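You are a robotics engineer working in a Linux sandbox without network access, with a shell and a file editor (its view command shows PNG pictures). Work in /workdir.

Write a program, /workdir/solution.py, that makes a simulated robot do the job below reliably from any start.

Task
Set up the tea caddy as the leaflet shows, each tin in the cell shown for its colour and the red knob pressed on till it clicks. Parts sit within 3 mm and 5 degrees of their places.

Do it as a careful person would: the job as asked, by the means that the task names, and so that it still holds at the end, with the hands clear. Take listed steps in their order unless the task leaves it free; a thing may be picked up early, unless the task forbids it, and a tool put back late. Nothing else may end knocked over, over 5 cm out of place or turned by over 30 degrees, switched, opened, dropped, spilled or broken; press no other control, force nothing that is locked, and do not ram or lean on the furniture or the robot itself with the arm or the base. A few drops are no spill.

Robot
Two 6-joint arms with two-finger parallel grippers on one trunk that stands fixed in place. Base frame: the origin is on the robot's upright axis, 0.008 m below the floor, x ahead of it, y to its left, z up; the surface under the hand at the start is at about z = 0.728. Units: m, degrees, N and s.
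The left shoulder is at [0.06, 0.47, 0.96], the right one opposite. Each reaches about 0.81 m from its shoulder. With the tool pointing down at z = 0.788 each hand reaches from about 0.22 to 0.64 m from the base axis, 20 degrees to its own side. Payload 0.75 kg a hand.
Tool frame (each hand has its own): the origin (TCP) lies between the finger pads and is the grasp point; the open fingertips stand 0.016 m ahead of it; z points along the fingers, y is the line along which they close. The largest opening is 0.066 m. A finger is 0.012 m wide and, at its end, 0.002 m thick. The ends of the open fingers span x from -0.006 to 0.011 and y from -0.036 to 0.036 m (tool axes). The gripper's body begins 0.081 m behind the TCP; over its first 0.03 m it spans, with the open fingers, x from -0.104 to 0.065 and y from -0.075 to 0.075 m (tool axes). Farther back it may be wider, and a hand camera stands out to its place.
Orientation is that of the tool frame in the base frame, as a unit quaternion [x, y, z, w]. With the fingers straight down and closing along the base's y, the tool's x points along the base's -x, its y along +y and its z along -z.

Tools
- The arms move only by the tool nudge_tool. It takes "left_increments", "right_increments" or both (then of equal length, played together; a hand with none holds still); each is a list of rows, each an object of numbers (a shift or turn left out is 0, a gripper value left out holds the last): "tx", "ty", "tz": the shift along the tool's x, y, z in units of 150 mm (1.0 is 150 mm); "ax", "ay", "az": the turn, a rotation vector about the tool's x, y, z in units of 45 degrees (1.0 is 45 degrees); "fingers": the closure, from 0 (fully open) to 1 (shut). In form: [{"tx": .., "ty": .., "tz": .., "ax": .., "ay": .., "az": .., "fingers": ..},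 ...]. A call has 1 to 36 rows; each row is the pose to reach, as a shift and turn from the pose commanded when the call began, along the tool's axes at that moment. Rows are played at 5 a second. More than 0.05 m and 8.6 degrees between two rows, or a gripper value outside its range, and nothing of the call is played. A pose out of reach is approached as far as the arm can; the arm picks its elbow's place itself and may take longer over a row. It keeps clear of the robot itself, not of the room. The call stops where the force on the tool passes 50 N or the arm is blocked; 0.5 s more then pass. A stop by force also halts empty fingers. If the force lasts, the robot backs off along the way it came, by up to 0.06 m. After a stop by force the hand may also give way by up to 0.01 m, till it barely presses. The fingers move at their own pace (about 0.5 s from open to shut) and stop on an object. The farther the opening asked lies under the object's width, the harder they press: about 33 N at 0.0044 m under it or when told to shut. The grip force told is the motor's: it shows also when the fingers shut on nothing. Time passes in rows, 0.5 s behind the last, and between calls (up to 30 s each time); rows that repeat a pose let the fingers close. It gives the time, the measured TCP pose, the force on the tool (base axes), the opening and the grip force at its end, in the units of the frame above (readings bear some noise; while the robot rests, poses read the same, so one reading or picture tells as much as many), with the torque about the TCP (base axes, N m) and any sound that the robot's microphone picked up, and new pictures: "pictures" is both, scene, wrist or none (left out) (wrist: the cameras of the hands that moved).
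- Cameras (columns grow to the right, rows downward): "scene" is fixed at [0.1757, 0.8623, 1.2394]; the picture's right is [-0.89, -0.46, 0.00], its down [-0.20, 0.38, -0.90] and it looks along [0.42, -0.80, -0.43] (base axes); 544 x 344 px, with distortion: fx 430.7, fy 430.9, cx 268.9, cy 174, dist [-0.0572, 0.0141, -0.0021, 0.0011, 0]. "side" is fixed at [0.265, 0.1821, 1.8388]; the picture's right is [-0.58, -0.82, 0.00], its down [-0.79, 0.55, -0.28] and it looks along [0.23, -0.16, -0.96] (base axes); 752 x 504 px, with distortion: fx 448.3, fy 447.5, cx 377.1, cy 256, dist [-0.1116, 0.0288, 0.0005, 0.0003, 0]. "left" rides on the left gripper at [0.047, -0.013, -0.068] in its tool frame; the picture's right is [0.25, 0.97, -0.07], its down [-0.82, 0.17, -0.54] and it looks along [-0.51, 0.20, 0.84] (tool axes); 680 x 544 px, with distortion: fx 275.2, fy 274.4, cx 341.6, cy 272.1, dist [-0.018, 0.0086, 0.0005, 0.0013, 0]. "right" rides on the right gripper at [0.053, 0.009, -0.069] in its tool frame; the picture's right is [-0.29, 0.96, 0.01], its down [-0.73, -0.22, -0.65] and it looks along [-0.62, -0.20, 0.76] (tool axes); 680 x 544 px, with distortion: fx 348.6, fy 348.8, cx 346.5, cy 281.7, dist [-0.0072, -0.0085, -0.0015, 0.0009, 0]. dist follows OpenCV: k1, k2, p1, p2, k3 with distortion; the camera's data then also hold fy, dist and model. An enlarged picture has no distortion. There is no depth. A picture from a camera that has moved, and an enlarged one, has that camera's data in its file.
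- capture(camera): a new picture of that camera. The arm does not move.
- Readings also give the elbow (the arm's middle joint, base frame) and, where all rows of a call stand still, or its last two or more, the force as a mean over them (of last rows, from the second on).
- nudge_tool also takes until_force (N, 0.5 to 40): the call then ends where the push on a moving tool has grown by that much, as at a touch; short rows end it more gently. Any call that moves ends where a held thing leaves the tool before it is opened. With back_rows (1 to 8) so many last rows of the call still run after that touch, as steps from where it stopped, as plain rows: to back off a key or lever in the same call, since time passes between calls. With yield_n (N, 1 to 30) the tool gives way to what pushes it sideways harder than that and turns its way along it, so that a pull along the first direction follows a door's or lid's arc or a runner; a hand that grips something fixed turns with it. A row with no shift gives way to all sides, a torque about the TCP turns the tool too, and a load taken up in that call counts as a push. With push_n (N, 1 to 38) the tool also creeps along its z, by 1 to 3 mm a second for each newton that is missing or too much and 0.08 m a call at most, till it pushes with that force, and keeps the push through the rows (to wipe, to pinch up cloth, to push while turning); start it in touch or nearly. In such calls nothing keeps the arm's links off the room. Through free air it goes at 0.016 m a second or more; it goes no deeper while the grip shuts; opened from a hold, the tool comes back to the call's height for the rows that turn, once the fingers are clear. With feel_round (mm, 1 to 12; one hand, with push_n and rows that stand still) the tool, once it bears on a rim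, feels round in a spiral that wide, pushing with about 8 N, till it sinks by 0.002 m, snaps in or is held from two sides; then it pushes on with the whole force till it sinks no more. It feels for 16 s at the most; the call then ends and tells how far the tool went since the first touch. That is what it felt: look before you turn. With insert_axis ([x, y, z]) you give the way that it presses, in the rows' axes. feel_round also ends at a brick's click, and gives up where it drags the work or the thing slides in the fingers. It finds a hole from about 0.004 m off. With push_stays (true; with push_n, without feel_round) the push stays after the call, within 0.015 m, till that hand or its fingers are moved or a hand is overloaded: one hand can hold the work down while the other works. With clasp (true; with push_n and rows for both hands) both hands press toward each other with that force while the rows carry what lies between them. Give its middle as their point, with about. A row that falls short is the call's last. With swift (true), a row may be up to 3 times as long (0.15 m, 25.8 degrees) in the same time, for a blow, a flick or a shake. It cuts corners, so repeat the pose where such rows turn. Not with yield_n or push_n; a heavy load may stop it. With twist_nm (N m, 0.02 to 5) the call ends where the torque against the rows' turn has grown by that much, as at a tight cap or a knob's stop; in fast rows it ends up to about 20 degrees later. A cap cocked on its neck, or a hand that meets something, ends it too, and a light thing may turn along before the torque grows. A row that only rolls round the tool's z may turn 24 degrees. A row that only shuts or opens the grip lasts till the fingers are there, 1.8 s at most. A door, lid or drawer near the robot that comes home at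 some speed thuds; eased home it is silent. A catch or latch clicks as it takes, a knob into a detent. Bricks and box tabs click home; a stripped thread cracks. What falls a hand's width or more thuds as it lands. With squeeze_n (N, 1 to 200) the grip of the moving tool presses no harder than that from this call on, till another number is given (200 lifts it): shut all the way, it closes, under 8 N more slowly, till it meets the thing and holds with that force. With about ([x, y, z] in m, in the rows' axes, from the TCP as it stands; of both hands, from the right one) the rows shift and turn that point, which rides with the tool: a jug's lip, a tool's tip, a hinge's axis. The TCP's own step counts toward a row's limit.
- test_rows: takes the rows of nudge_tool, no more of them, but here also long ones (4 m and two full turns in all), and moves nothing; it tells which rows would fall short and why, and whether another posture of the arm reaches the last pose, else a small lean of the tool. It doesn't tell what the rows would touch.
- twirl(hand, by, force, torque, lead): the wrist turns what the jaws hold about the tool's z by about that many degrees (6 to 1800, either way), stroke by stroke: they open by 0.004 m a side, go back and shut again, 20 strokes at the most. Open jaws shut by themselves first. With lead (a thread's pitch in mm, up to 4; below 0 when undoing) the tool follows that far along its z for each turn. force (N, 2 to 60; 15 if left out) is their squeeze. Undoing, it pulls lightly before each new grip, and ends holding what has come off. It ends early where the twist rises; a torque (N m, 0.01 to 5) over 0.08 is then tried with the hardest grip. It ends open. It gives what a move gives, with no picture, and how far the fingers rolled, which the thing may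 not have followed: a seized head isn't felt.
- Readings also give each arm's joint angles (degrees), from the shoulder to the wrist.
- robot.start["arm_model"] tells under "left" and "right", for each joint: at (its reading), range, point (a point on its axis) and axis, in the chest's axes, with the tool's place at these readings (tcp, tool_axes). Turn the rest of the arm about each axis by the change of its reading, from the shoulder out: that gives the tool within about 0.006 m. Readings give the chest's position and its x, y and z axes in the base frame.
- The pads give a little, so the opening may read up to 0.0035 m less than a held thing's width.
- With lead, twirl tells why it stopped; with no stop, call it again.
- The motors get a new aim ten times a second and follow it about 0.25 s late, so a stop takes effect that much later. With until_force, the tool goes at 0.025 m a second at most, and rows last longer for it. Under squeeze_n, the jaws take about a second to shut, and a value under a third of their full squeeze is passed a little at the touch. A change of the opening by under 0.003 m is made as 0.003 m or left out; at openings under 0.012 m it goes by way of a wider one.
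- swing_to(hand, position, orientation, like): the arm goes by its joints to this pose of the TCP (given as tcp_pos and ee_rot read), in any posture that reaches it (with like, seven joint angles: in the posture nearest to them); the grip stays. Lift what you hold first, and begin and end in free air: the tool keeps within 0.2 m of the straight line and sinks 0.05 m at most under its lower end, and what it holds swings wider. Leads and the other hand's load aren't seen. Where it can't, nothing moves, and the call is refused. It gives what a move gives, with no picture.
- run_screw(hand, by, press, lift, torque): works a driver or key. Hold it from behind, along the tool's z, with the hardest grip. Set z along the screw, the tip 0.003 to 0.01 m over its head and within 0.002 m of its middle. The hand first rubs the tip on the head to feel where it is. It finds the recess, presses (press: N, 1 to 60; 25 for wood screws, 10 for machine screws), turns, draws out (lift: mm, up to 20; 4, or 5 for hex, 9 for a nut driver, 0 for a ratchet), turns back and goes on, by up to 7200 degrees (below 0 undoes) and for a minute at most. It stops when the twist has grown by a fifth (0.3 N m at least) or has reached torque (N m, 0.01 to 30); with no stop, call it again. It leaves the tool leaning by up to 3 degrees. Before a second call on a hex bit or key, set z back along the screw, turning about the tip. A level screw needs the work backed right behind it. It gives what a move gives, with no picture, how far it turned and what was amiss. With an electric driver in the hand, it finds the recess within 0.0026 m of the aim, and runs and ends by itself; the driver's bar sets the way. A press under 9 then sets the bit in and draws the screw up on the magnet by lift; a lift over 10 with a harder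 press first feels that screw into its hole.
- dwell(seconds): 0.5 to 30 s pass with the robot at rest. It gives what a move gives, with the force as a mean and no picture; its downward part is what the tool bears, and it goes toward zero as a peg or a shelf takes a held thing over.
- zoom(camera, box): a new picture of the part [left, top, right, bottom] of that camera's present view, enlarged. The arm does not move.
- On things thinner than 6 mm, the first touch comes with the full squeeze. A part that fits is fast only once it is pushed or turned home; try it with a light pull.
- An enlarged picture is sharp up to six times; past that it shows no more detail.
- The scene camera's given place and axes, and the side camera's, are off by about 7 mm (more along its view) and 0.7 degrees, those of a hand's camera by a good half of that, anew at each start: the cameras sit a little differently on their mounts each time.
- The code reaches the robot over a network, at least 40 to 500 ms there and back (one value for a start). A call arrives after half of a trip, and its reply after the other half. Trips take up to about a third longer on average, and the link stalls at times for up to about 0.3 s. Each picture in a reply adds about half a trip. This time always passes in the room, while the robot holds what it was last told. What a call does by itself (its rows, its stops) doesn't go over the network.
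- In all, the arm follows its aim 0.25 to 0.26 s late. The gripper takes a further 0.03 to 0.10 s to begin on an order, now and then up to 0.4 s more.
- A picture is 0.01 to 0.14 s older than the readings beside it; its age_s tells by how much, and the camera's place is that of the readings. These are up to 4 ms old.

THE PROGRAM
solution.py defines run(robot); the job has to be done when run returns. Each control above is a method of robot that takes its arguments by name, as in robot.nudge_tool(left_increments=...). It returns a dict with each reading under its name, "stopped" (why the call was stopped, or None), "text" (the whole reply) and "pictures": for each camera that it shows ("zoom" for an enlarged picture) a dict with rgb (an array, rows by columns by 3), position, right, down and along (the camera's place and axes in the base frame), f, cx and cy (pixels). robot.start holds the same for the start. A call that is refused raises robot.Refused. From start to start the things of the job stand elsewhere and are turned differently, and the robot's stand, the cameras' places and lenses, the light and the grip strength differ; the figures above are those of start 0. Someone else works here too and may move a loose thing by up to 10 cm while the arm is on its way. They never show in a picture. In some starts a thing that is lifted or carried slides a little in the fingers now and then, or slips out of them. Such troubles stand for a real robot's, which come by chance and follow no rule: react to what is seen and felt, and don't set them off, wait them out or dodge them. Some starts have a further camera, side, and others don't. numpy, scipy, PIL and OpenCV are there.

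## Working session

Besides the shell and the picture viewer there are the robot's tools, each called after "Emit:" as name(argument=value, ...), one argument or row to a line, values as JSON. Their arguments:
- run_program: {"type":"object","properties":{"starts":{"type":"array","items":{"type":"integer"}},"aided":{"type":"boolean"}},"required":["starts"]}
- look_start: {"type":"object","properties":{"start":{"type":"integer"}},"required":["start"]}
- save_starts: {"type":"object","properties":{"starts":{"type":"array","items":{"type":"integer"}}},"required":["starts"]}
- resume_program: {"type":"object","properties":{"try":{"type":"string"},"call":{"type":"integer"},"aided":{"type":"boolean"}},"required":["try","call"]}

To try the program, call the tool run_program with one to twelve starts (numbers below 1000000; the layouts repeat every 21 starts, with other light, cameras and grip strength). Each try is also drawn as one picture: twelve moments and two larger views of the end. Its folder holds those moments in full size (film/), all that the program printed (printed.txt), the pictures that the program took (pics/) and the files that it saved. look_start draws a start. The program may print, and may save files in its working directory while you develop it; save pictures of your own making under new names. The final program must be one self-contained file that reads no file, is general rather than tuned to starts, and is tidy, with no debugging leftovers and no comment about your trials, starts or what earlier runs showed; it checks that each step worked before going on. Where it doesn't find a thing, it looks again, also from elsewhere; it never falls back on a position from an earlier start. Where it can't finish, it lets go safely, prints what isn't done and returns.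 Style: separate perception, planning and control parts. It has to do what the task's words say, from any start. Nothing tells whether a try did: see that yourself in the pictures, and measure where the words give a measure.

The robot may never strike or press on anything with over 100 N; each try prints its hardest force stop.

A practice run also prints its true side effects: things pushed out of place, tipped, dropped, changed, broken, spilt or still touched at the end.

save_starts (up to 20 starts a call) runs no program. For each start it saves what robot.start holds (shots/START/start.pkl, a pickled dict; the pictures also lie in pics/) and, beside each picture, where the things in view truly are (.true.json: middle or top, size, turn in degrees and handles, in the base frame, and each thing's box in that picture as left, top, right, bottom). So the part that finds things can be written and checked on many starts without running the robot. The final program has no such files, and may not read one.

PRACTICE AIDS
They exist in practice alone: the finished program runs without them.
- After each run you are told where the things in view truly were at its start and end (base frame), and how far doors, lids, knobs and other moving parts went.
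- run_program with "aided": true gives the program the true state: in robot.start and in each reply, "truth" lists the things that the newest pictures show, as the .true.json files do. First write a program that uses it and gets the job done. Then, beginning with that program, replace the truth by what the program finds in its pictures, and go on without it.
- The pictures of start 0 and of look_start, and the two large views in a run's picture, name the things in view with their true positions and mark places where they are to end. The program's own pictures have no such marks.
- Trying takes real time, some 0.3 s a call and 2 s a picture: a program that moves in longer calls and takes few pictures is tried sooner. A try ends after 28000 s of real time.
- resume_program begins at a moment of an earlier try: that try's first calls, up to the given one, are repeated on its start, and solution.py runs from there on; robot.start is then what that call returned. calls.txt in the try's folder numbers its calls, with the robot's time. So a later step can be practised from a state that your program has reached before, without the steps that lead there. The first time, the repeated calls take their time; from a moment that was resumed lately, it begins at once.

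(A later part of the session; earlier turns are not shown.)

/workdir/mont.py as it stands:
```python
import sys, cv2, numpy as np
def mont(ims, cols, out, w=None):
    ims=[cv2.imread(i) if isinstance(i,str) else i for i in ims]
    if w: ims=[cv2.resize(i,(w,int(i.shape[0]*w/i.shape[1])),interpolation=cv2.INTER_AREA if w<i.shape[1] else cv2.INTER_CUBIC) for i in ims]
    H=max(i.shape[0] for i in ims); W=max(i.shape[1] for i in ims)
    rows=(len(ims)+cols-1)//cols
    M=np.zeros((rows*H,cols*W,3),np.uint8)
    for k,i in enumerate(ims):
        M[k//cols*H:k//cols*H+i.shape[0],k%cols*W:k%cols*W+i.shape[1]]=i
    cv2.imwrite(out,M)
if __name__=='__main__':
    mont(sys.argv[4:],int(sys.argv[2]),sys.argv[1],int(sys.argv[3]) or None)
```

```bash
cd /workdir
python3 - <<'E'
import pickle, json, numpy as np, cv2
from mont import mont
ims=[]
for s in [0,21, 42, 63, 84, 1,22, 43, 64, 5,26, 47, 17,38, 59, 1000, 2001, 30002, 400003, 500004, 77777, 123456, 654321, 999]:
    d=pickle.load(open(f'/workdir/shots/{s}/start.pkl','rb'))
    T={}
    for c in d['pictures']:
        for t in json.load(open(f'/workdir/shots/{s}/pics/000_{c}.true.json'))['things']:
            T[t['name']]=t
    print(s,s%21,list(d['pictures']),np.round(d['pictures']['scene']['position'],2),*[(T[n]['centre'],T[n]['yaw'],T[n]['tilt']) for n in ['tea caddy','long divider','caddy handle','handle knob']],T['tea caddy']['size'][0])
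    if 'side' in d['pictures'] and s>20: ims.append(d['pictures']['side']['rgb'][...,::-1].copy())
mont(ims[:6],3,'v/sides.png',640)
E
```

```text
0 0 ['scene', 'right', 'left', 'side'] [0.18 0.86 1.24] ([0.593, -0.031, 0.812], -86.0, 0) ([0.52, 0.346, 0.76], -93.0, 0) ([0.407, 0.02, 0.754], 167.0, 90) ([0.484, -0.215, 0.739], -127.0, 0) 0.314
21 0 ['scene', 'right', 'left', 'side'] [0.18 0.86 1.26] ([0.593, -0.031, 0.812], -86.0, 0) ([0.52, 0.346, 0.76], -93.0, 0) ([0.407, 0.02, 0.754], 167.0, 90) ([0.484, -0.215, 0.739], -127.0, 0) 0.314
42 0 ['scene', 'right', 'left', 'side'] [0.16 0.87 1.22] ([0.593, -0.031, 0.812], -86.0, 0) ([0.52, 0.346, 0.76], -93.0, 0) ([0.407, 0.02, 0.754], 167.0, 90) ([0.484, -0.215, 0.739], -127.0, 0) 0.314
63 0 ['scene', 'right', 'left', 'side'] [0.29 0.92 1.16] ([0.593, -0.031, 0.812], -86.0, 0) ([0.52, 0.346, 0.76], -93.0, 0) ([0.407, 0.021, 0.754], 167.0, 90) ([0.484, -0.215, 0.739], -127.0, 0) 0.314
84 0 ['scene', 'right', 'left', 'side'] [ 0.11 -0.84  1.12] ([0.593, -0.031, 0.812], -86.0, 0) ([0.52, 0.346, 0.76], -93.0, 0) ([0.407, 0.02, 0.754], 167.0, 90) ([0.484, -0.215, 0.739], -127.0, 0) 0.314
1 1 ['scene', 'right', 'left', 'side'] [0.06 0.87 1.27] ([0.593, 0.037, 0.805], -91.0, 0) ([0.637, 0.362, 0.754], -117.0, 0) ([0.435, 0.049, 0.747], 11.0, 90) ([0.492, -0.157, 0.733], -127.0, 0) 0.314
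22 1 ['scene', 'right', 'left', 'side'] [0.14 0.86 1.28] ([0.593, 0.037, 0.805], -91.0, 0) ([0.637, 0.362, 0.754], -117.0, 0) ([0.435, 0.049, 0.747], 11.0, 90) ([0.492, -0.157, 0.733], -127.0, 0) 0.314
43 1 ['scene', 'right', 'left', 'side'] [0.17 0.9  1.2 ] ([0.593, 0.037, 0.805], -91.0, 0) ([0.637, 0.362, 0.754], -117.0, 0) ([0.435, 0.049, 0.747], 11.0, 90) ([0.492, -0.157, 0.733], -127.0, 0) 0.314
64 1 ['scene', 'right', 'left', 'side'] [-0.58  0.79  1.28] ([0.593, 0.037, 0.805], -91.0, 0) ([0.637, 0.362, 0.754], -117.0, 0) ([0.435, 0.049, 0.747], 11.0, 90) ([0.492, -0.157, 0.733], -127.0, 0) 0.314
5 5 ['scene', 'right', 'left', 'side'] [-0.15 -1.    1.34] ([0.595, 0.037, 0.805], -85.0, 0) ([0.596, 0.392, 0.756], -98.0, 0) ([0.432, 0.097, 0.75], -2.0, 90) ([0.397, -0.116, 0.736], -109.0, 0) 0.296
26 5 ['scene', 'right', 'left', 'side'] [0.02 0.92 1.27] ([0.595, 0.037, 0.805], -85.0, 0) ([0.596, 0.392, 0.756], -98.0, 0) ([0.432, 0.097, 0.75], -2.0, 90) ([0.397, -0.116, 0.736], -109.0, 0) 0.296
47 5 ['scene', 'right', 'left', 'side'] [ 0.   -1.15  1.13] ([0.595, 0.037, 0.805], -85.0, 0) ([0.595, 0.392, 0.756], -98.0, 0) ([0.432, 0.097, 0.75], -2.0, 90) ([0.397, -0.116, 0.736], -109.0, 0) 0.296
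17 17 ['scene', 'right', 'left', 'side'] [0.18 0.77 1.31] ([0.582, -0.119, 0.805], -118.0, 0) ([0.554, 0.264, 0.757], -95.0, 0) ([0.422, 0.0, 0.745], 153.0, 94) ([0.306, -0.22, 0.738], -117.0, 0) 0.291
38 17 ['scene', 'right', 'left', 'side'] [ 0.03 -0.89  1.25] ([0.582, -0.119, 0.805], -118.0, 0) ([0.554, 0.264, 0.757], -94.0, 0) ([0.422, 0.0, 0.745], 153.0, 94) ([0.306, -0.219, 0.738], -117.0, 0) 0.291
59 17 ['scene', 'right', 'left', 'side'] [0.38 0.87 1.11] ([0.582, -0.119, 0.805], -118.0, 0) ([0.554, 0.264, 0.757], -94.0, 0) ([0.422, 0.0, 0.745], 153.0, 94) ([0.306, -0.219, 0.738], -117.0, 0) 0.291
1000 13 ['scene', 'right', 'left', 'side'] [ 0.02 -0.83  1.05] ([0.585, -0.05, 0.79], -116.0, 0) ([0.592, 0.289, 0.741], -104.0, 0) ([0.452, 0.005, 0.735], 165.0, 90) ([0.543, -0.263, 0.721], -74.0, 0) 0.297
2001 6 ['scene', 'right', 'left', 'side'] [0.11 0.86 1.24] ([0.565, -0.02, 0.805], -99.0, 0) ([0.508, 0.327, 0.759], -117.0, 0) ([0.432, 0.038, 0.753], -7.0, 90) ([0.398, -0.194, 0.74], -94.0, 0) 0.284
30002 14 ['scene', 'right', 'left', 'side'] [ 0.02 -0.88  1.08] ([0.588, -0.034, 0.805], -101.0, 0) ([0.501, 0.26, 0.759], -64.0, 0) ([0.412, -0.065, 0.753], 172.0, 90) ([0.528, -0.212, 0.74], -84.0, 0) 0.283
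400003 16 ['scene', 'right', 'left', 'side'] [0.31 0.86 1.25] ([0.585, -0.062, 0.791], -90.0, 0) ([0.565, 0.316, 0.745], -64.0, 0) ([0.439, -0.052, 0.739], 1.0, 90) ([0.445, -0.286, 0.727], -79.0, 0) 0.278
500004 15 ['scene', 'right', 'left', 'side'] [ 0.02 -0.85  1.21] ([0.566, -0.054, 0.797], -88.0, 0) ([0.496, 0.278, 0.746], -71.0, 0) ([0.425, -0.041, 0.739], 170.0, 90) ([0.357, -0.233, 0.725], -119.0, 0) 0.311
77777 14 ['scene', 'right', 'left', 'side'] [0.28 0.87 1.29] ([0.588, -0.034, 0.805], -101.0, 0) ([0.501, 0.26, 0.759], -64.0, 0) ([0.412, -0.065, 0.753], 172.0, 90) ([0.528, -0.212, 0.74], -84.0, 0) 0.283
123456 18 ['scene', 'right', 'left', 'side'] [ 0.   -1.09  1.43] ([0.575, 0.031, 0.793], -91.0, 0) ([0.624, 0.357, 0.744], -86.0, 0) ([0.424, 0.015, 0.738], -173.0, 90) ([0.306, -0.024, 0.725], -73.0, 0) 0.294
654321 3 ['scene', 'right', 'left', 'side'] [ 0.09 -0.79  1.14] ([0.598, 0.059, 0.79], -105.0, 0) ([0.607, 0.388, 0.745], -82.0, 0) ([0.463, 0.111, 0.739], -7.0, 90) ([0.434, -0.161, 0.727], -106.0, 0) 0.276
999 12 ['scene', 'right', 'left', 'side'] [ 0.14 -0.83  1.24] ([0.597, -0.041, 0.808], -93.0, 0) ([0.574, 0.3, 0.756], -79.0, 0) ([0.418, 0.001, 0.75], 171.0, 90) ([0.428, -0.228, 0.736], -87.0, 0) 0.316
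```

View /workdir/v/sides.png

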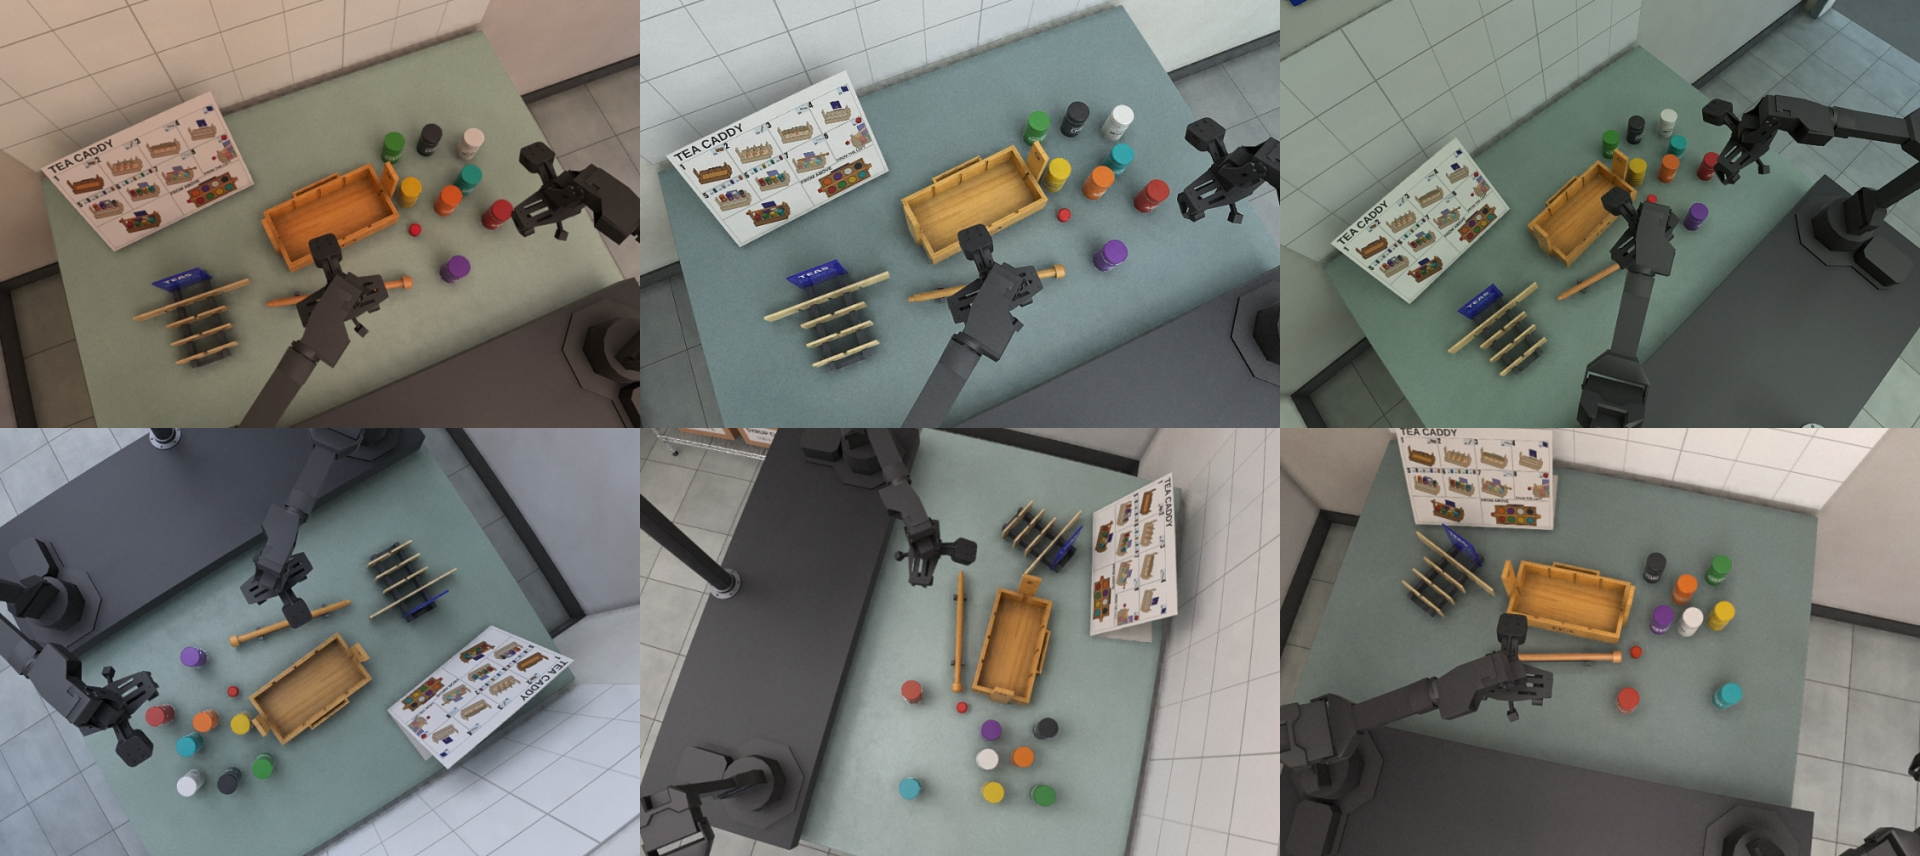

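```bash
cd /workdir; cat > solution.py <<'E'
import numpy as np, pickle, time, os
from scipy.spatial.transform import Rotation as Ro
def run(robot):
    print(os.getcwd(), os.cpu_count(), os.path.exists('/workdir/mont.py'))
    log=[]
    def show(tag,r,h='left'):
        print(tag, r['time'], r[h+'_tcp_pos'], r[h+'_ee_rot'], r[h+'_joint angles'], r[h+'_force'], r['stopped'])
        log.append((tag,r))
    t=time.time()
    r=robot.swing_to(hand='left',position=[0.5,0.05,0.98],orientation=[0,1,0,0]); print(r['text']); show('swing',r)
    print(time.time()-t)
    r=robot.dwell(seconds=2); show('dwell',r)
    for ax in ['tx','ty','tz']:
        for sg in [1,-1]:
            for i in range(10):
                r=robot.nudge_tool(left_increments=[{ax:sg*2/150}]); show(f'{ax}{sg}',r)
    print(r['text'])
    print(time.time()-t)
    r=robot.test_rows(left_increments=[{'tx':-1},{'tx':-2},{'tx':-3}]); print(r['text'], list(r))
    r=robot.nudge_tool(left_increments=[{'fingers':1}],pictures='wrist'); print(r['text'])
    print(time.time()-t)
    r=robot.nudge_tool(left_increments=[{'fingers':0.5}],pictures='wrist'); print(r['text'])
    print(time.time()-t)
    r=robot.capture(camera='left'); print(r['text'], list(r))
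    print(time.time()-t)
    r=robot.zoom(camera='left',box=[240,190,440,350]); print(r['text'], list(r))
    print(time.time()-t)
    pickle.dump(log,open('log.pkl','wb'))
E
```

```text
(no output)
```

Emit:
run_program(
  starts=[0],
)

```text
start 0: the program crashed; ended at 0 s after 1 calls; force stops 0; side effects: none; picture: runs/005_start0/film.png
truly, at the start (base frame, m): tea caddy middle [0.593, -0.031, 0.812], turned -86.0 degrees; short divider middle [0.392, 0.352, 0.76], turned -93.0 degrees; short divider middle [0.435, 0.35, 0.76], turned -93.0 degrees; short divider middle [0.477, 0.348, 0.76], turned -93.0 degrees; long divider middle [0.52, 0.346, 0.76], turned -93.0 degrees; tea menu card middle [0.562, 0.344, 0.798], turned -93.0 degrees; assam tea tin middle [0.436, -0.408, 0.774], turned -80.0 degrees; green tea tin middle [0.694, -0.243, 0.774], turned -101.0 degrees; chamomile tea tin middle [0.569, -0.23, 0.774], turned -109.0 degrees; mint tea tin middle [0.544, -0.38, 0.774], turned -92.0 degrees; rooibos tea tin middle [0.514, -0.31, 0.774], turned -72.0 degrees; berry tea tin middle [0.353, -0.251, 0.774], turned -64.0 degrees; jasmine tea tin middle [0.63, -0.431, 0.774], turned -91.0 degrees; chai tea tin middle [0.68, -0.339, 0.774], turned -92.0 degrees; caddy handle middle [0.407, 0.02, 0.754], turned 167.0 degrees; handle knob middle [0.484, -0.215, 0.739], turned -127.0 degrees
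truly, at the end (base frame, m): tea caddy middle [0.593, -0.031, 0.812], turned -86.0 degrees; short divider middle [0.392, 0.352, 0.76], turned -93.0 degrees; short divider middle [0.435, 0.35, 0.76], turned -93.0 degrees; short divider middle [0.477, 0.348, 0.76], turned -93.0 degrees; long divider middle [0.52, 0.346, 0.76], turned -93.0 degrees; tea menu card middle [0.562, 0.344, 0.798], turned -93.0 degrees; assam tea tin middle [0.436, -0.408, 0.774], turned -80.0 degrees; green tea tin middle [0.694, -0.243, 0.774], turned -101.0 degrees; chamomile tea tin middle [0.569, -0.23, 0.774], turned -109.0 degrees; mint tea tin middle [0.544, -0.38, 0.774], turned -92.0 degrees; rooibos tea tin middle [0.514, -0.31, 0.774], turned -72.0 degrees; berry tea tin middle [0.353, -0.251, 0.774], turned -64.0 degrees; jasmine tea tin middle [0.63, -0.431, 0.774], turned -91.0 degrees; chai tea tin middle [0.68, -0.339, 0.774], turned -92.0 degrees; caddy handle middle [0.407, 0.02, 0.754], turned 167.0 degrees; handle knob middle [0.484, -0.215, 0.739], turned -127.0 degrees
/workdir/runs/005_start0 2 True
Traceback (most recent call last):
  File "solution.py", line 10, in run
    r=robot.swing_to(hand='left',position=[0.5,0.05,0.98],orientation=[0,1,0,0]); print(r['text']); show('swing',r)
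Refused: it found no way there; nothing moved
```

```bash
cd /workdir; R=$(ls -d runs/* | tail -1); ls $R $R/pics; cat $R/printed.txt | grep -v "^right_\|^chest"
```

```text
runs/005_start0:
film
film.png
pics
printed.txt
solution.py

runs/005_start0/pics:
000_left.json
000_left.png
000_right.json
000_right.png
000_scene.json
000_scene.png
000_side.json
000_side.png
/workdir/runs/005_start0 2 True
Traceback (most recent call last):
  File "solution.py", line 10, in run
    r=robot.swing_to(hand='left',position=[0.5,0.05,0.98],orientation=[0,1,0,0]); print(r['text']); show('swing',r)
Refused: it found no way there; nothing moved
```

```bash
cd /workdir; mkdir -p dev; cat > dev/kin0.py <<'E'
import numpy as np, pickle, time
from scipy.spatial.transform import Rotation as Ro
UP,FORE,HAND=0.30594,0.3,0.1997
BEND=np.arctan2(0.06,0.3)
def Rz(a): c,s=np.cos(a),np.sin(a); return np.array([[c,-s,0],[s,c,0],[0,0,1.]])
def Ry(a): c,s=np.cos(a),np.sin(a); return np.array([[c,0,s],[0,1.,0],[-s,0,c]])
def Rx(a): c,s=np.cos(a),np.sin(a); return np.array([[1.,0,0],[0,c,-s],[0,s,c]])
def pose(R,p): T=np.eye(4); T[:3,:3]=R; T[:3,3]=p; return T
def inv(T): return pose(T[:3,:3].T,-T[:3,:3].T@T[:3,3])
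SH={'left':np.array([.06,.47,.96]),'right':np.array([.06,-.47,.96])}
SG={'left':np.array([-1,1,1,-1,1,-1.]),'right':np.ones(6)}
def q_of(r,h): return np.radians(np.delete(r[h+'_joint angles'],2))*SG[h]
def fk(h,q):
    A=Rz(q[0]); e=SH[h]+A@Ry(q[1]+BEND)@[0,0,UP]; B=A@Ry(q[1]+q[2]); w=e+B@[0,0,FORE]
    R=B@Rz(q[3])@Ry(q[4])@Rz(q[5]); return pose(R,w+R[:,2]*HAND)
def ik(h,T):
    w=T[:3,3]-T[:3,2]*HAND-SH[h]; d=np.linalg.norm(w)
    c=(d*d-UP*UP-FORE*FORE)/(2*UP*FORE)
    if c>1: return None
    b=np.arccos(c); q0=np.arctan2(w[1],w[0])
    a=np.arctan2(np.hypot(*w[:2]),w[2])-np.arctan2(FORE*np.sin(b),UP+FORE*np.cos(b))
    q1=a-BEND;q2=b+BEND; M=(Rz(q0)@Ry(q1+q2)).T@T[:3,:3]
    return np.array([q0,q1,q2,np.arctan2(M[1,2],M[0,2]),np.arccos(np.clip(M[2,2],-1,1)),np.arctan2(M[2,1],-M[2,0])])
def read(r,h): return pose(Ro.from_quat(r[h+'_ee_rot']).as_matrix(),r[h+'_tcp_pos'])
def tool(p,az=0,tilt=0,roll=0): return pose(Rz(np.radians(az))@Ry(np.pi-np.radians(tilt))@Rz(np.radians(roll)),p)
def row(T0,T):
    D=inv(T0)@T; v=Ro.from_matrix(D[:3,:3]).as_rotvec()/np.radians(45); t=D[:3,3]/.15
    return dict(zip(['tx','ty','tz','ax','ay','az'],map(float,[*t,*v])))
def lerp(A,B,u): return pose(A[:3,:3]@Ro.from_rotvec(u*Ro.from_matrix(A[:3,:3].T@B[:3,:3]).as_rotvec()).as_matrix(),A[:3,3]*(1-u)+B[:3,3]*u)
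class Bot:
    def __init__(s,robot):
        s.r=robot; s.last=robot.start; s.cmd={h:read(robot.start,h) for h in SH}; s.log=[('start',None,dict(s.cmd),robot.start)]
    def go(s,h,T,tag='',step=.03,hold=0,fingers=None,quiet=False,**kw):
        A=s.cmd[h]; n=int(max(np.linalg.norm(A[:3,3]-T[:3,3])/step,np.degrees(Ro.from_matrix(A[:3,:3].T@T[:3,:3]).magnitude())/7))+1
        rows=[row(A,lerp(A,T,min(1,(i+1)/n))) for i in range(n+hold)]
        if fingers is not None:
            for x in rows: x['fingers']=fingers
        r=s.r.nudge_tool(**{h+'_increments':rows},**kw); s.cmd[h]=T; s.last=r
        s.log.append((tag,h,dict(s.cmd),r))
        M=read(r,h); qc=ik(h,T); qm=ik(h,M)
        if qm is None: qm=q_of(r,h)
        if not quiet: print(f"{tag:8s} t={r['time']:.1f}",np.round(M[:3,3]*1e3,1),'dp',np.round((M-T)[:3,3]*1e3,1),'dq',np.round(np.degrees(qm-qc),2) if qc is not None else None,'F',r[h+'_force'],r[h+'_gripper_width'],r['stopped'] or '')
        return r
    def save(s): pickle.dump(s.log,open('log.pkl','wb'))
np.set_printoptions(suppress=True,linewidth=200)
E
python3 - <<'E'
import sys; sys.path.insert(0,'/workdir/dev')
from kin0 import *
for s in range(4):
    d=pickle.load(open(f'/workdir/shots/{s}/start.pkl','rb'))
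    for h in SH:
        q=np.radians(np.delete(d['arm_model'][h]['at'],2))*SG[h]
        print(np.round((fk(h,q)-read(d,h))[:3,3]*1e3,2), np.round(np.degrees(ik(h,read(d,h))-q),2), d['chest position'])
E
cat > solution.py <<'E'
import sys; sys.path.insert(0,'/workdir/dev')
from kin0 import *
def run(robot):
    b=Bot(robot); t=time.time()
    p=np.array([.36,.05,.92])
    r=b.go('left',tool(p,0,10),'go'); print(r['text'])
    b.go('left',tool(p,0,10),'stay',hold=8)
    for ax in range(3):
        for sg in [1,-1]:
            for i in range(9):
                p[ax]+=sg*.002
                b.go('left',tool(p,0,10),f'{ax} {sg}')
    print(time.time()-t)
    r=robot.test_rows(left_increments=[{'tx':-.3},{'tx':-.5},{'tx':-.6},{'tx':-.7},{'tx':-1}]); print(r['text'], list(r))
    r=robot.nudge_tool(left_increments=[{'fingers':1}],pictures='wrist'); print(r['left_gripper_width'],r['left_grasp_force'])
    print(time.time()-t)
    r=robot.nudge_tool(left_increments=[{'fingers':0.5}],pictures='wrist'); print(r['left_gripper_width'])
    print(time.time()-t)
    r=robot.capture(camera='left'); print(r['text'], list(r))
    print(time.time()-t)
    r=robot.zoom(camera='left',box=[240,190,440,350]); print(r['text'], list(r))
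    print(time.time()-t)
    b.save()
E
```

```text
[ 0.28 -0.27 -0.33] [-0.02 -0.18  0.24  0.02 -0.13 -0.07] [-0.0002, -0.0, 0.96]
[ 0.28  0.15 -0.09] [ 0.02 -0.11  0.15 -0.07 -0.1   0.1 ] [-0.0002, -0.0, 0.96]
[ 0.23 -0.4   0.07] [-0.03 -0.15  0.24  0.08 -0.13 -0.03] [-0.0, 0.0, 0.9598]
[0.28 0.19 0.1 ] [-0.02 -0.09  0.15  0.02 -0.1   0.05] [-0.0, 0.0, 0.9598]
[ 0.17 -0.22 -0.  ] [-0.03 -0.08  0.12  0.07 -0.07 -0.01] [0.0, 0.0, 0.96]
[ 0.31  0.42 -0.04] [-0.03 -0.09  0.11  0.02 -0.01  0.  ] [0.0, 0.0, 0.96]
[ 0.14 -0.36 -0.11] [-0.01 -0.08  0.11  0.06 -0.03 -0.02] [0.0, 0.0, 0.9599]
[ 0.44  0.29 -0.08] [ 0.05 -0.13  0.16 -0.07 -0.07  0.05] [0.0, 0.0, 0.9599]
```

Emit:
run_program(
  starts=[0],
  aided=true,
)

```text
start 0: the program ran to its end; ended at 48 s after 61 calls; force stops 0; side effects: none; picture: runs/006_start0/film.png
truly, at the start (base frame, m): tea caddy middle [0.593, -0.031, 0.812], turned -86.0 degrees; short divider middle [0.392, 0.352, 0.76], turned -93.0 degrees; short divider middle [0.435, 0.35, 0.76], turned -93.0 degrees; short divider middle [0.477, 0.348, 0.76], turned -93.0 degrees; long divider middle [0.52, 0.346, 0.76], turned -93.0 degrees; tea menu card middle [0.562, 0.344, 0.798], turned -93.0 degrees; assam tea tin middle [0.436, -0.408, 0.774], turned -80.0 degrees; green tea tin middle [0.694, -0.243, 0.774], turned -101.0 degrees; chamomile tea tin middle [0.569, -0.23, 0.774], turned -109.0 degrees; mint tea tin middle [0.544, -0.38, 0.774], turned -92.0 degrees; rooibos tea tin middle [0.514, -0.31, 0.774], turned -72.0 degrees; berry tea tin middle [0.353, -0.251, 0.774], turned -64.0 degrees; jasmine tea tin middle [0.63, -0.431, 0.774], turned -91.0 degrees; chai tea tin middle [0.68, -0.339,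 0.774], turned -92.0 degrees; caddy handle middle [0.407, 0.02, 0.754], turned 167.0 degrees; handle knob middle [0.484, -0.215, 0.739], turned -127.0 degrees
truly, at the end (base frame, m): tea caddy middle [0.593, -0.031, 0.812], turned -86.0 degrees; short divider middle [0.392, 0.352, 0.76], turned -93.0 degrees; short divider middle [0.435, 0.35, 0.76], turned -93.0 degrees; short divider middle [0.477, 0.348, 0.76], turned -93.0 degrees; long divider middle [0.52, 0.346, 0.76], turned -93.0 degrees; tea menu card middle [0.562, 0.344, 0.798], turned -93.0 degrees; assam tea tin middle [0.436, -0.408, 0.774], turned -80.0 degrees; green tea tin middle [0.694, -0.243, 0.774], turned -101.0 degrees; chamomile tea tin middle [0.569, -0.23, 0.774], turned -109.0 degrees; mint tea tin middle [0.544, -0.38, 0.774], turned -92.0 degrees; rooibos tea tin middle [0.514, -0.31, 0.774], turned -72.0 degrees; berry tea tin middle [0.353, -0.251, 0.774], turned -64.0 degrees; jasmine tea tin middle [0.63, -0.431, 0.774], turned -91.0 degrees; chai tea tin middle [0.68, -0.339, 0.774], turned -92.0 degrees; caddy handle middle [0.407, 0.02, 0.754], turned 167.0 degrees; handle knob middle [0.484, -0.215, 0.739], turned -127.0 degrees
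  -0.35  0.66 -0.33 -0.15  0.24] F [-1.5, 2.9, -1.1] 0.066 
2 1      t=34.8 [359.8  53.2 926. ] dp [-0.2  3.2 -2. ] dq [ 0.28 -0.29  0.83 -0.27 -0.29  0.17] F [-1.1, 3.1, -0.8] 0.066 
2 1      t=35.6 [359.9  52.7 927.9] dp [-0.1  2.7 -2.1] dq [ 0.22 -0.11  0.56 -0.19 -0.08  0.  ] F [-1.3, 3.0, -0.1] 0.066 
2 1      t=36.4 [359.7  53.2 928.2] dp [-0.3  3.2 -3.8] dq [ 0.25 -0.03  0.75 -0.24 -0.18  0.02] F [-1.3, 2.3, -1.9] 0.066 
2 1      t=37.1 [359.9  52.6 929.9] dp [-0.1  2.6 -4.1] dq [ 0.19  0.06  0.66 -0.12 -0.25 -0.08] F [-2.3, 1.9, -0.8] 0.066 
2 1      t=37.9 [359.8  53.3 930.8] dp [-0.2  3.3 -5.2] dq [ 0.24  0.09  0.81 -0.16 -0.26 -0.15] F [-0.8, 1.6, -1.1] 0.066 
2 1      t=38.7 [359.3  53.7 931. ] dp [-0.7  3.7 -7. ] dq [ 0.23  0.15  1.05 -0.19 -0.4  -0.19] F [-0.6, 0.9, -1.9] 0.066 
2 -1     t=39.5 [359.4  53.4 931. ] dp [-0.6  3.4 -5. ] dq [ 0.22  0.13  0.69 -0.21 -0.02 -0.13] F [-0.7, 1.4, -0.7] 0.066 
2 -1     t=40.2 [360.2  52.6 931.4] dp [ 0.2  2.6 -2.6] dq [ 0.22  0.03  0.41 -0.13  0.03 -0.12] F [-0.1, 0.0, -0.3] 0.066 
2 -1     t=41.0 [360.5  52.1 931.2] dp [ 0.5  2.1 -0.8] dq [ 0.25 -0.18  0.42 -0.22 -0.14 -0.07] F [0.5, 0.5, 0.6] 0.066 
2 -1     t=41.8 [361.1  50.9 931.4] dp [1.1 0.9 1.4] dq [ 0.22 -0.1  -0.11 -0.19  0.17 -0.04] F [0.8, -1.3, 0.0] 0.066 
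2 -1     t=42.5 [361.4  50.4 931. ] dp [1.4 0.4 3. ] dq [ 0.24 -0.24 -0.18 -0.23  0.11  0.1 ] F [1.6, -2.5, 1.2] 0.066 
2 -1     t=43.3 [361.2  50.5 928.9] dp [1.2 0.5 2.9] dq [ 0.22 -0.29 -0.08 -0.23  0.05  0.2 ] F [0.9, -0.1, 1.0] 0.066 
2 -1     t=44.0 [361.4  50.1 928.6] dp [1.4 0.1 4.6] dq [ 0.23 -0.46 -0.11 -0.26 -0.01  0.22] F [-0.2, -0.2, 1.1] 0.066 
2 -1     t=44.8 [361.7  49.7 927.9] dp [ 1.7 -0.3  5.9] dq [ 0.26 -0.49 -0.32 -0.33  0.12  0.3 ] F [0.0, -0.4, 0.6] 0.066 
2 -1     t=45.6 [361.7  49.3 926.8] dp [ 1.7 -0.7  6.8] dq [ 0.22 -0.58 -0.32 -0.3   0.06  0.38] F [0.5, 0.2, 1.0] 0.066 
22.075637817382812
left hand would fall short: row 5 (row 5: the arm is stretched; short by 0.017 m and 0.0 degrees; no clear posture reaches the last pose from here; it does with the tool turned by [-29.0, 0.0, -6.0] degrees about the base axes) ['stopped', 'text', 'left hand would fall short', 'truth', 'pictures']
0.0 25.6
23.216729402542114
0.033
24.163751125335693
taken ['stopped', 'text', 'taken', 'truth', 'pictures']
24.74995732307434
3.38 times; it has an f, cx and cy of its own ['stopped', 'text', '3.38 times; it has an f, cx and cy of its own', 'truth', 'pictures']
25.238446712493896
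```

```bash
cd /workdir; R=$(ls -d runs/* | tail -1); ls $R/pics; cat $R/printed.txt | grep -v "^right_\|^chest"
```

```text
000_left.json
000_left.png
000_right.json
000_right.png
000_scene.json
000_scene.png
000_side.json
000_side.png
066_left.json
066_left.png
067_left.json
067_left.png
068_left.json
068_left.png
069_zoom.json
069_zoom.png
go       t=1.6 [358.   48.9 913.8] dp [-2.  -1.1 -6.2] dq [-0.09  0.86 -0.35 -0.48  0.32 -0.08] F [3.0, -5.0, -0.6] 0.066 
time: 1.6
left_tcp_pos: [0.358, 0.0489, 0.9138]
left_ee_rot: [-0.001, 0.997, 0.004, 0.08]
left_force: [3.0, -5.0, -0.6]
left_wrist_torque: [-0.03, 0.01, 0.04]
left_gripper_width: 0.066
left_grasp_force: 0.1
left_joint angles: [57.8, 31.8, 0.0, 72.3, -8.5, 71.7, 60.3]
left_elbow: [0.171, 0.2929, 1.184]
left joints allow a turn about the tool's z of: [230.0, -110.0]
stay     t=4.0 [358.2  48.7 913.4] dp [-1.8 -1.3 -6.6] dq [-0.15  0.85 -0.23 -0.26  0.1  -0.12] F [3.5, -4.6, -1.1] 0.066 
0 1      t=4.7 [358.5  49.  913.4] dp [-3.5 -1.  -6.6] dq [-0.28  0.54  0.3  -0.3  -0.2  -0.27] F [0.4, -0.7, -1.6] 0.066 
0 1      t=5.5 [360.   50.2 913.4] dp [-4.   0.2 -6.6] dq [-0.24  0.38  0.56 -0.34 -0.15 -0.22] F [-1.2, 1.0, -2.2] 0.066 
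0 1      t=6.3 [361.8  50.7 914.6] dp [-4.2  0.7 -5.4] dq [-0.24  0.1   0.83 -0.29 -0.28 -0.24] F [-0.9, 2.3, -1.5] 0.066 
0 1      t=7.0 [364.4  50.7 916.1] dp [-3.6  0.7 -3.9] dq [-0.23 -0.07  0.84 -0.14 -0.35 -0.28] F [-0.9, 2.0, -1.0] 0.066 
0 1      t=7.8 [366.4  50.7 918.6] dp [-3.6  0.7 -1.4] dq [-0.25 -0.31  0.78 -0.11 -0.2  -0.26] F [-2.0, 2.7, -1.3] 0.066 
0 1      t=8.6 [368.8  50.1 921.4] dp [-3.2  0.1  1.4] dq [-0.21 -0.55  0.65 -0.22 -0.2  -0.17] F [-2.7, 3.5, -1.1] 0.066 
0 1      t=9.3 [370.3  49.9 922.8] dp [-3.7 -0.1  2.8] dq [-0.28 -0.75  0.75 -0.17 -0.24 -0.25] F [-2.8, 3.9, 0.1] 0.066 
0 1      t=10.1 [372.3  50.1 922.2] dp [-3.7  0.1  2.2] dq [-0.25 -0.65  0.68 -0.22 -0.11 -0.21] F [-2.8, 4.4, -0.2] 0.066 
0 1      t=10.9 [374.7  50.4 922.4] dp [-3.3  0.4  2.4] dq [-0.19 -0.67  0.67 -0.22 -0.1  -0.14] F [-3.3, 3.7, -0.8] 0.066 
0 -1     t=11.6 [374.9  50.  922.3] dp [-1.1  0.   2.3] dq [-0.01 -0.33  0.1  -0.25  0.1   0.08] F [-1.5, 1.5, -0.2] 0.066 
0 -1     t=12.4 [375.   49.8 922.2] dp [ 1.  -0.2  2.2] dq [ 0.16 -0.15 -0.17 -0.23  0.01  0.25] F [0.9, -0.9, 0.6] 0.066 
0 -1     t=13.2 [374.8  50.2 921. ] dp [2.8 0.2 1. ] dq [ 0.37  0.16 -0.49 -0.29  0.15  0.36] F [1.5, -2.3, 0.8] 0.066 
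0 -1     t=13.9 [371.8  50.8 917.7] dp [ 1.8  0.8 -2.3] dq [ 0.31  0.38 -0.25 -0.28  0.11  0.39] F [2.0, -2.8, -0.5] 0.066 
0 -1     t=14.7 [370.3  50.6 916.2] dp [ 2.3  0.6 -3.8] dq [ 0.33  0.62 -0.37 -0.23  0.08  0.38] F [2.5, -3.6, 0.2] 0.066 
0 -1     t=15.5 [367.5  50.6 913.9] dp [ 1.5  0.6 -6.1] dq [ 0.3   0.8  -0.24 -0.36  0.    0.36] F [3.5, -3.8, -0.2] 0.066 
0 -1     t=16.2 [365.5  50.8 912. ] dp [ 1.5  0.8 -8. ] dq [ 0.33  0.97 -0.17 -0.39 -0.08  0.38] F [4.0, -4.9, -0.5] 0.066 
0 -1     t=17.0 [364.1  50.7 912.4] dp [ 2.1  0.7 -7.6] dq [ 0.38  1.03 -0.36 -0.4   0.03  0.45] F [3.4, -4.3, -0.9] 0.066 
0 -1     t=17.8 [362.3  51.  912.5] dp [ 2.3  1.  -7.5] dq [ 0.39  0.95 -0.23 -0.3  -0.08  0.41] F [3.0, -4.4, -0.2] 0.066 
1 1      t=18.5 [361.2  52.8 913.6] dp [ 1.2  0.8 -6.4] dq [ 0.27  0.81 -0.19 -0.29  0.04  0.31] F [2.3, -5.3, -0.8] 0.066 
1 1      t=19.3 [360.5  53.8 913.1] dp [ 0.5 -0.2 -6.9] dq [ 0.18  0.97 -0.38 -0.39  0.14  0.26] F [3.2, -5.6, -0.1] 0.066 
1 1      t=20.1 [359.5  54.9 913. ] dp [-0.5 -1.1 -7. ] dq [ 0.02  1.02 -0.44 -0.38  0.17  0.1 ] F [2.7, -4.5, -0.4] 0.066 
1 1      t=20.8 [358.4  56.5 913.4] dp [-1.6 -1.5 -6.6] dq [-0.09  0.87 -0.26 -0.43  0.05  0.12] F [3.6, -4.6, -1.4] 0.066 
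1 1      t=21.6 [357.6  57.7 912.6] dp [-2.4 -2.3 -7.4] dq [-0.25  0.93 -0.17 -0.31 -0.12 -0.11] F [3.4, -4.5, -1.0] 0.066 
1 1      t=22.4 [357.5  59.9 913. ] dp [-2.5 -2.1 -7. ] dq [-0.25  0.86 -0.14 -0.31 -0.09 -0.1 ] F [2.2, -4.6, -0.1] 0.066 
1 1      t=23.1 [357.2  62.1 912.9] dp [-2.8 -1.9 -7.1] dq [-0.3   0.88 -0.14 -0.23  0.02 -0.4 ] F [2.7, -4.5, -0.8] 0.066 
1 1      t=23.9 [357.9  64.3 912.5] dp [-2.1 -1.7 -7.5] dq [-0.18  0.98 -0.24 -0.34  0.06 -0.24] F [3.0, -4.9, -1.2] 0.066 
1 1      t=24.7 [357.5  65.8 913.3] dp [-2.5 -2.2 -6.7] dq [-0.29  0.94 -0.31 -0.23  0.12 -0.37] F [3.3, -4.0, -0.4] 0.066 
1 -1     t=25.4 [357.5  65.8 913.3] dp [-2.5 -0.2 -6.7] dq [-0.12  0.65  0.17 -0.35 -0.02 -0.19] F [0.2, -1.8, -0.8] 0.066 
1 -1     t=26.2 [357.7  65.9 913.9] dp [-2.3  1.9 -6.1] dq [ 0.03  0.29  0.65 -0.35 -0.17 -0.05] F [-1.6, 1.4, -2.1] 0.066 
1 -1     t=27.0 [358.7  64.4 916.7] dp [-1.3  2.4 -3.3] dq [ 0.16 -0.12  0.81 -0.35 -0.35  0.08] F [-0.1, 1.8, -1.1] 0.066 
1 -1     t=27.7 [359.7  63.  919.1] dp [-0.3  3.  -0.9] dq [ 0.31 -0.43  0.85 -0.39 -0.37  0.25] F [-2.5, 3.4, -0.5] 0.066 
1 -1     t=28.5 [360.   60.8 921.7] dp [0.  2.8 1.7] dq [ 0.31 -0.61  0.66 -0.37 -0.16  0.29] F [-1.4, 3.9, 0.4] 0.066 
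1 -1     t=29.3 [360.1  58.9 922. ] dp [0.1 2.9 2. ] dq [ 0.3  -0.56  0.53 -0.31  0.02  0.28] F [-2.3, 2.9, -0.2] 0.066 
1 -1     t=30.0 [359.7  56.9 922.5] dp [-0.3  2.9  2.5] dq [ 0.28 -0.7   0.67 -0.37 -0.07  0.27] F [-1.8, 4.6, -0.6] 0.066 
1 -1     t=30.8 [360.   55.3 921.9] dp [0.  3.3 1.9] dq [ 0.34 -0.71  0.81 -0.37 -0.21  0.3 ] F [-2.0, 4.2, -0.4] 0.066 
1 -1     t=31.6 [360.5  53.4 921.5] dp [0.5 3.4 1.5] dq [ 0.36 -0.59  0.68 -0.31 -0.11  0.32] F [-2.4, 3.8, -0.6] 0.066 
2 1      t=32.5 [359.9  52.9 923. ] dp [-0.1  2.9  1. ] dq [ 0.27 -0.55  0.7  -0.3  -0.16  0.22] F [-2.4, 3.5, -0.7] 0.066 
2 1      t=33.3 [360.4  52.2 924.5] dp [0.4 2.2 0.5] dq [ 0.28 -0.34  0.46 -0.3  -0.12  0.23] F [-2.3, 3.4, -1.9] 0.066 
2 1      t=34.1 [360.   52.9 925.5] dp [ 0.   2.9 -0.5] dq [ 0.3  -0.35  0.66 -0.33 -0.15  0.24] F [-1.5, 2.9, -1.1] 0.066 
2 1      t=34.8 [359.8  53.2 926. ] dp [-0.2  3.2 -2. ] dq [ 0.28 -0.29  0.83 -0.27 -0.29  0.17] F [-1.1, 3.1, -0.8] 0.066 
2 1      t=35.6 [359.9  52.7 927.9] dp [-0.1  2.7 -2.1] dq [ 0.22 -0.11  0.56 -0.19 -0.08  0.  ] F [-1.3, 3.0, -0.1] 0.066 
2 1      t=36.4 [359.7  53.2 928.2] dp [-0.3  3.2 -3.8] dq [ 0.25 -0.03  0.75 -0.24 -0.18  0.02] F [-1.3, 2.3, -1.9] 0.066 
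2 1      t=37.1 [359.9  52.6 929.9] dp [-0.1  2.6 -4.1] dq [ 0.19  0.06  0.66 -0.12 -0.25 -0.08] F [-2.3, 1.9, -0.8] 0.066 
2 1      t=37.9 [359.8  53.3 930.8] dp [-0.2  3.3 -5.2] dq [ 0.24  0.09  0.81 -0.16 -0.26 -0.15] F [-0.8, 1.6, -1.1] 0.066 
2 1      t=38.7 [359.3  53.7 931. ] dp [-0.7  3.7 -7. ] dq [ 0.23  0.15  1.05 -0.19 -0.4  -0.19] F [-0.6, 0.9, -1.9] 0.066 
2 -1     t=39.5 [359.4  53.4 931. ] dp [-0.6  3.4 -5. ] dq [ 0.22  0.13  0.69 -0.21 -0.02 -0.13] F [-0.7, 1.4, -0.7] 0.066 
2 -1     t=40.2 [360.2  52.6 931.4] dp [ 0.2  2.6 -2.6] dq [ 0.22  0.03  0.41 -0.13  0.03 -0.12] F [-0.1, 0.0, -0.3] 0.066 
2 -1     t=41.0 [360.5  52.1 931.2] dp [ 0.5  2.1 -0.8] dq [ 0.25 -0.18  0.42 -0.22 -0.14 -0.07] F [0.5, 0.5, 0.6] 0.066 
2 -1     t=41.8 [361.1  50.9 931.4] dp [1.1 0.9 1.4] dq [ 0.22 -0.1  -0.11 -0.19  0.17 -0.04] F [0.8, -1.3, 0.0] 0.066 
2 -1     t=42.5 [361.4  50.4 931. ] dp [1.4 0.4 3. ] dq [ 0.24 -0.24 -0.18 -0.23  0.11  0.1 ] F [1.6, -2.5, 1.2] 0.066 
2 -1     t=43.3 [361.2  50.5 928.9] dp [1.2 0.5 2.9] dq [ 0.22 -0.29 -0.08 -0.23  0.05  0.2 ] F [0.9, -0.1, 1.0] 0.066 
2 -1     t=44.0 [361.4  50.1 928.6] dp [1.4 0.1 4.6] dq [ 0.23 -0.46 -0.11 -0.26 -0.01  0.22] F [-0.2, -0.2, 1.1] 0.066 
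2 -1     t=44.8 [361.7  49.7 927.9] dp [ 1.7 -0.3  5.9] dq [ 0.26 -0.49 -0.32 -0.33  0.12  0.3 ] F [0.0, -0.4, 0.6] 0.066 
2 -1     t=45.6 [361.7  49.3 926.8] dp [ 1.7 -0.7  6.8] dq [ 0.22 -0.58 -0.32 -0.3   0.06  0.38] F [0.5, 0.2, 1.0] 0.066 
22.075637817382812
left hand would fall short: row 5 (row 5: the arm is stretched; short by 0.017 m and 0.0 degrees; no clear posture reaches the last pose from here; it does with the tool turned by [-29.0, 0.0, -6.0] degrees about the base axes) ['stopped', 'text', 'left hand would fall short', 'truth', 'pictures']
0.0 25.6
23.216729402542114
0.033
24.163751125335693
taken ['stopped', 'text', 'taken', 'truth', 'pictures']
24.74995732307434
3.38 times; it has an f, cx and cy of its own ['stopped', 'text', '3.38 times; it has an f, cx and cy of its own', 'truth', 'pictures']
25.238446712493896
```

```bash
cd /workdir; R=runs/006_start0/pics; python3 mont.py v/a.png 3 0 $R/066_left.png $R/067_left.png $R/069_zoom.png
cat > solution.py <<'E'
import sys; sys.path.insert(0,'/workdir/dev')
from kin0 import *
def thing(r,n): return [t for t in r['truth'] if t['name']==n][0]
def run(robot):
    b=Bot(robot); t=time.time()
    b.go('left',tool([.3,.3,1.0],0,0),'park')
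    c=thing(robot.start,'tea caddy'); C=pose(Rz(np.radians(c['yaw'])),[*c['centre'][:2],c['foot_top_z'][0]])
    # pinch the right end wall near the front corner
    P=lambda x,y,z:(C@[x,y,z,1])[:3]
    az=c['yaw']+90
    T=tool(P(.139,-.052,.045),az,42)
    U=T.copy(); U[2,3]+=.1
    b.go('right',U,'over',fingers=.3,pictures='both')
    b.go('right',T,'down',step=.01,pictures='both')
    b.go('right',T,'shut',fingers=1,hold=2,pictures='both')
    V=T.copy(); V[1,3]+=.07; V[0,3]-=.04; V[2,3]+=.004
    r=b.go('right',V,'slide',step=.005,pictures='both')
    print(thing(r,'tea caddy'))
    b.go('right',V,'open',fingers=.3,hold=2)
    V=V.copy(); V[2,3]+=.1; V[0,3]-=.05
    r=b.go('right',V,'up',pictures='both')
    print(thing(r,'tea caddy'))
    b.save()
E
```

```text
(no output)
```

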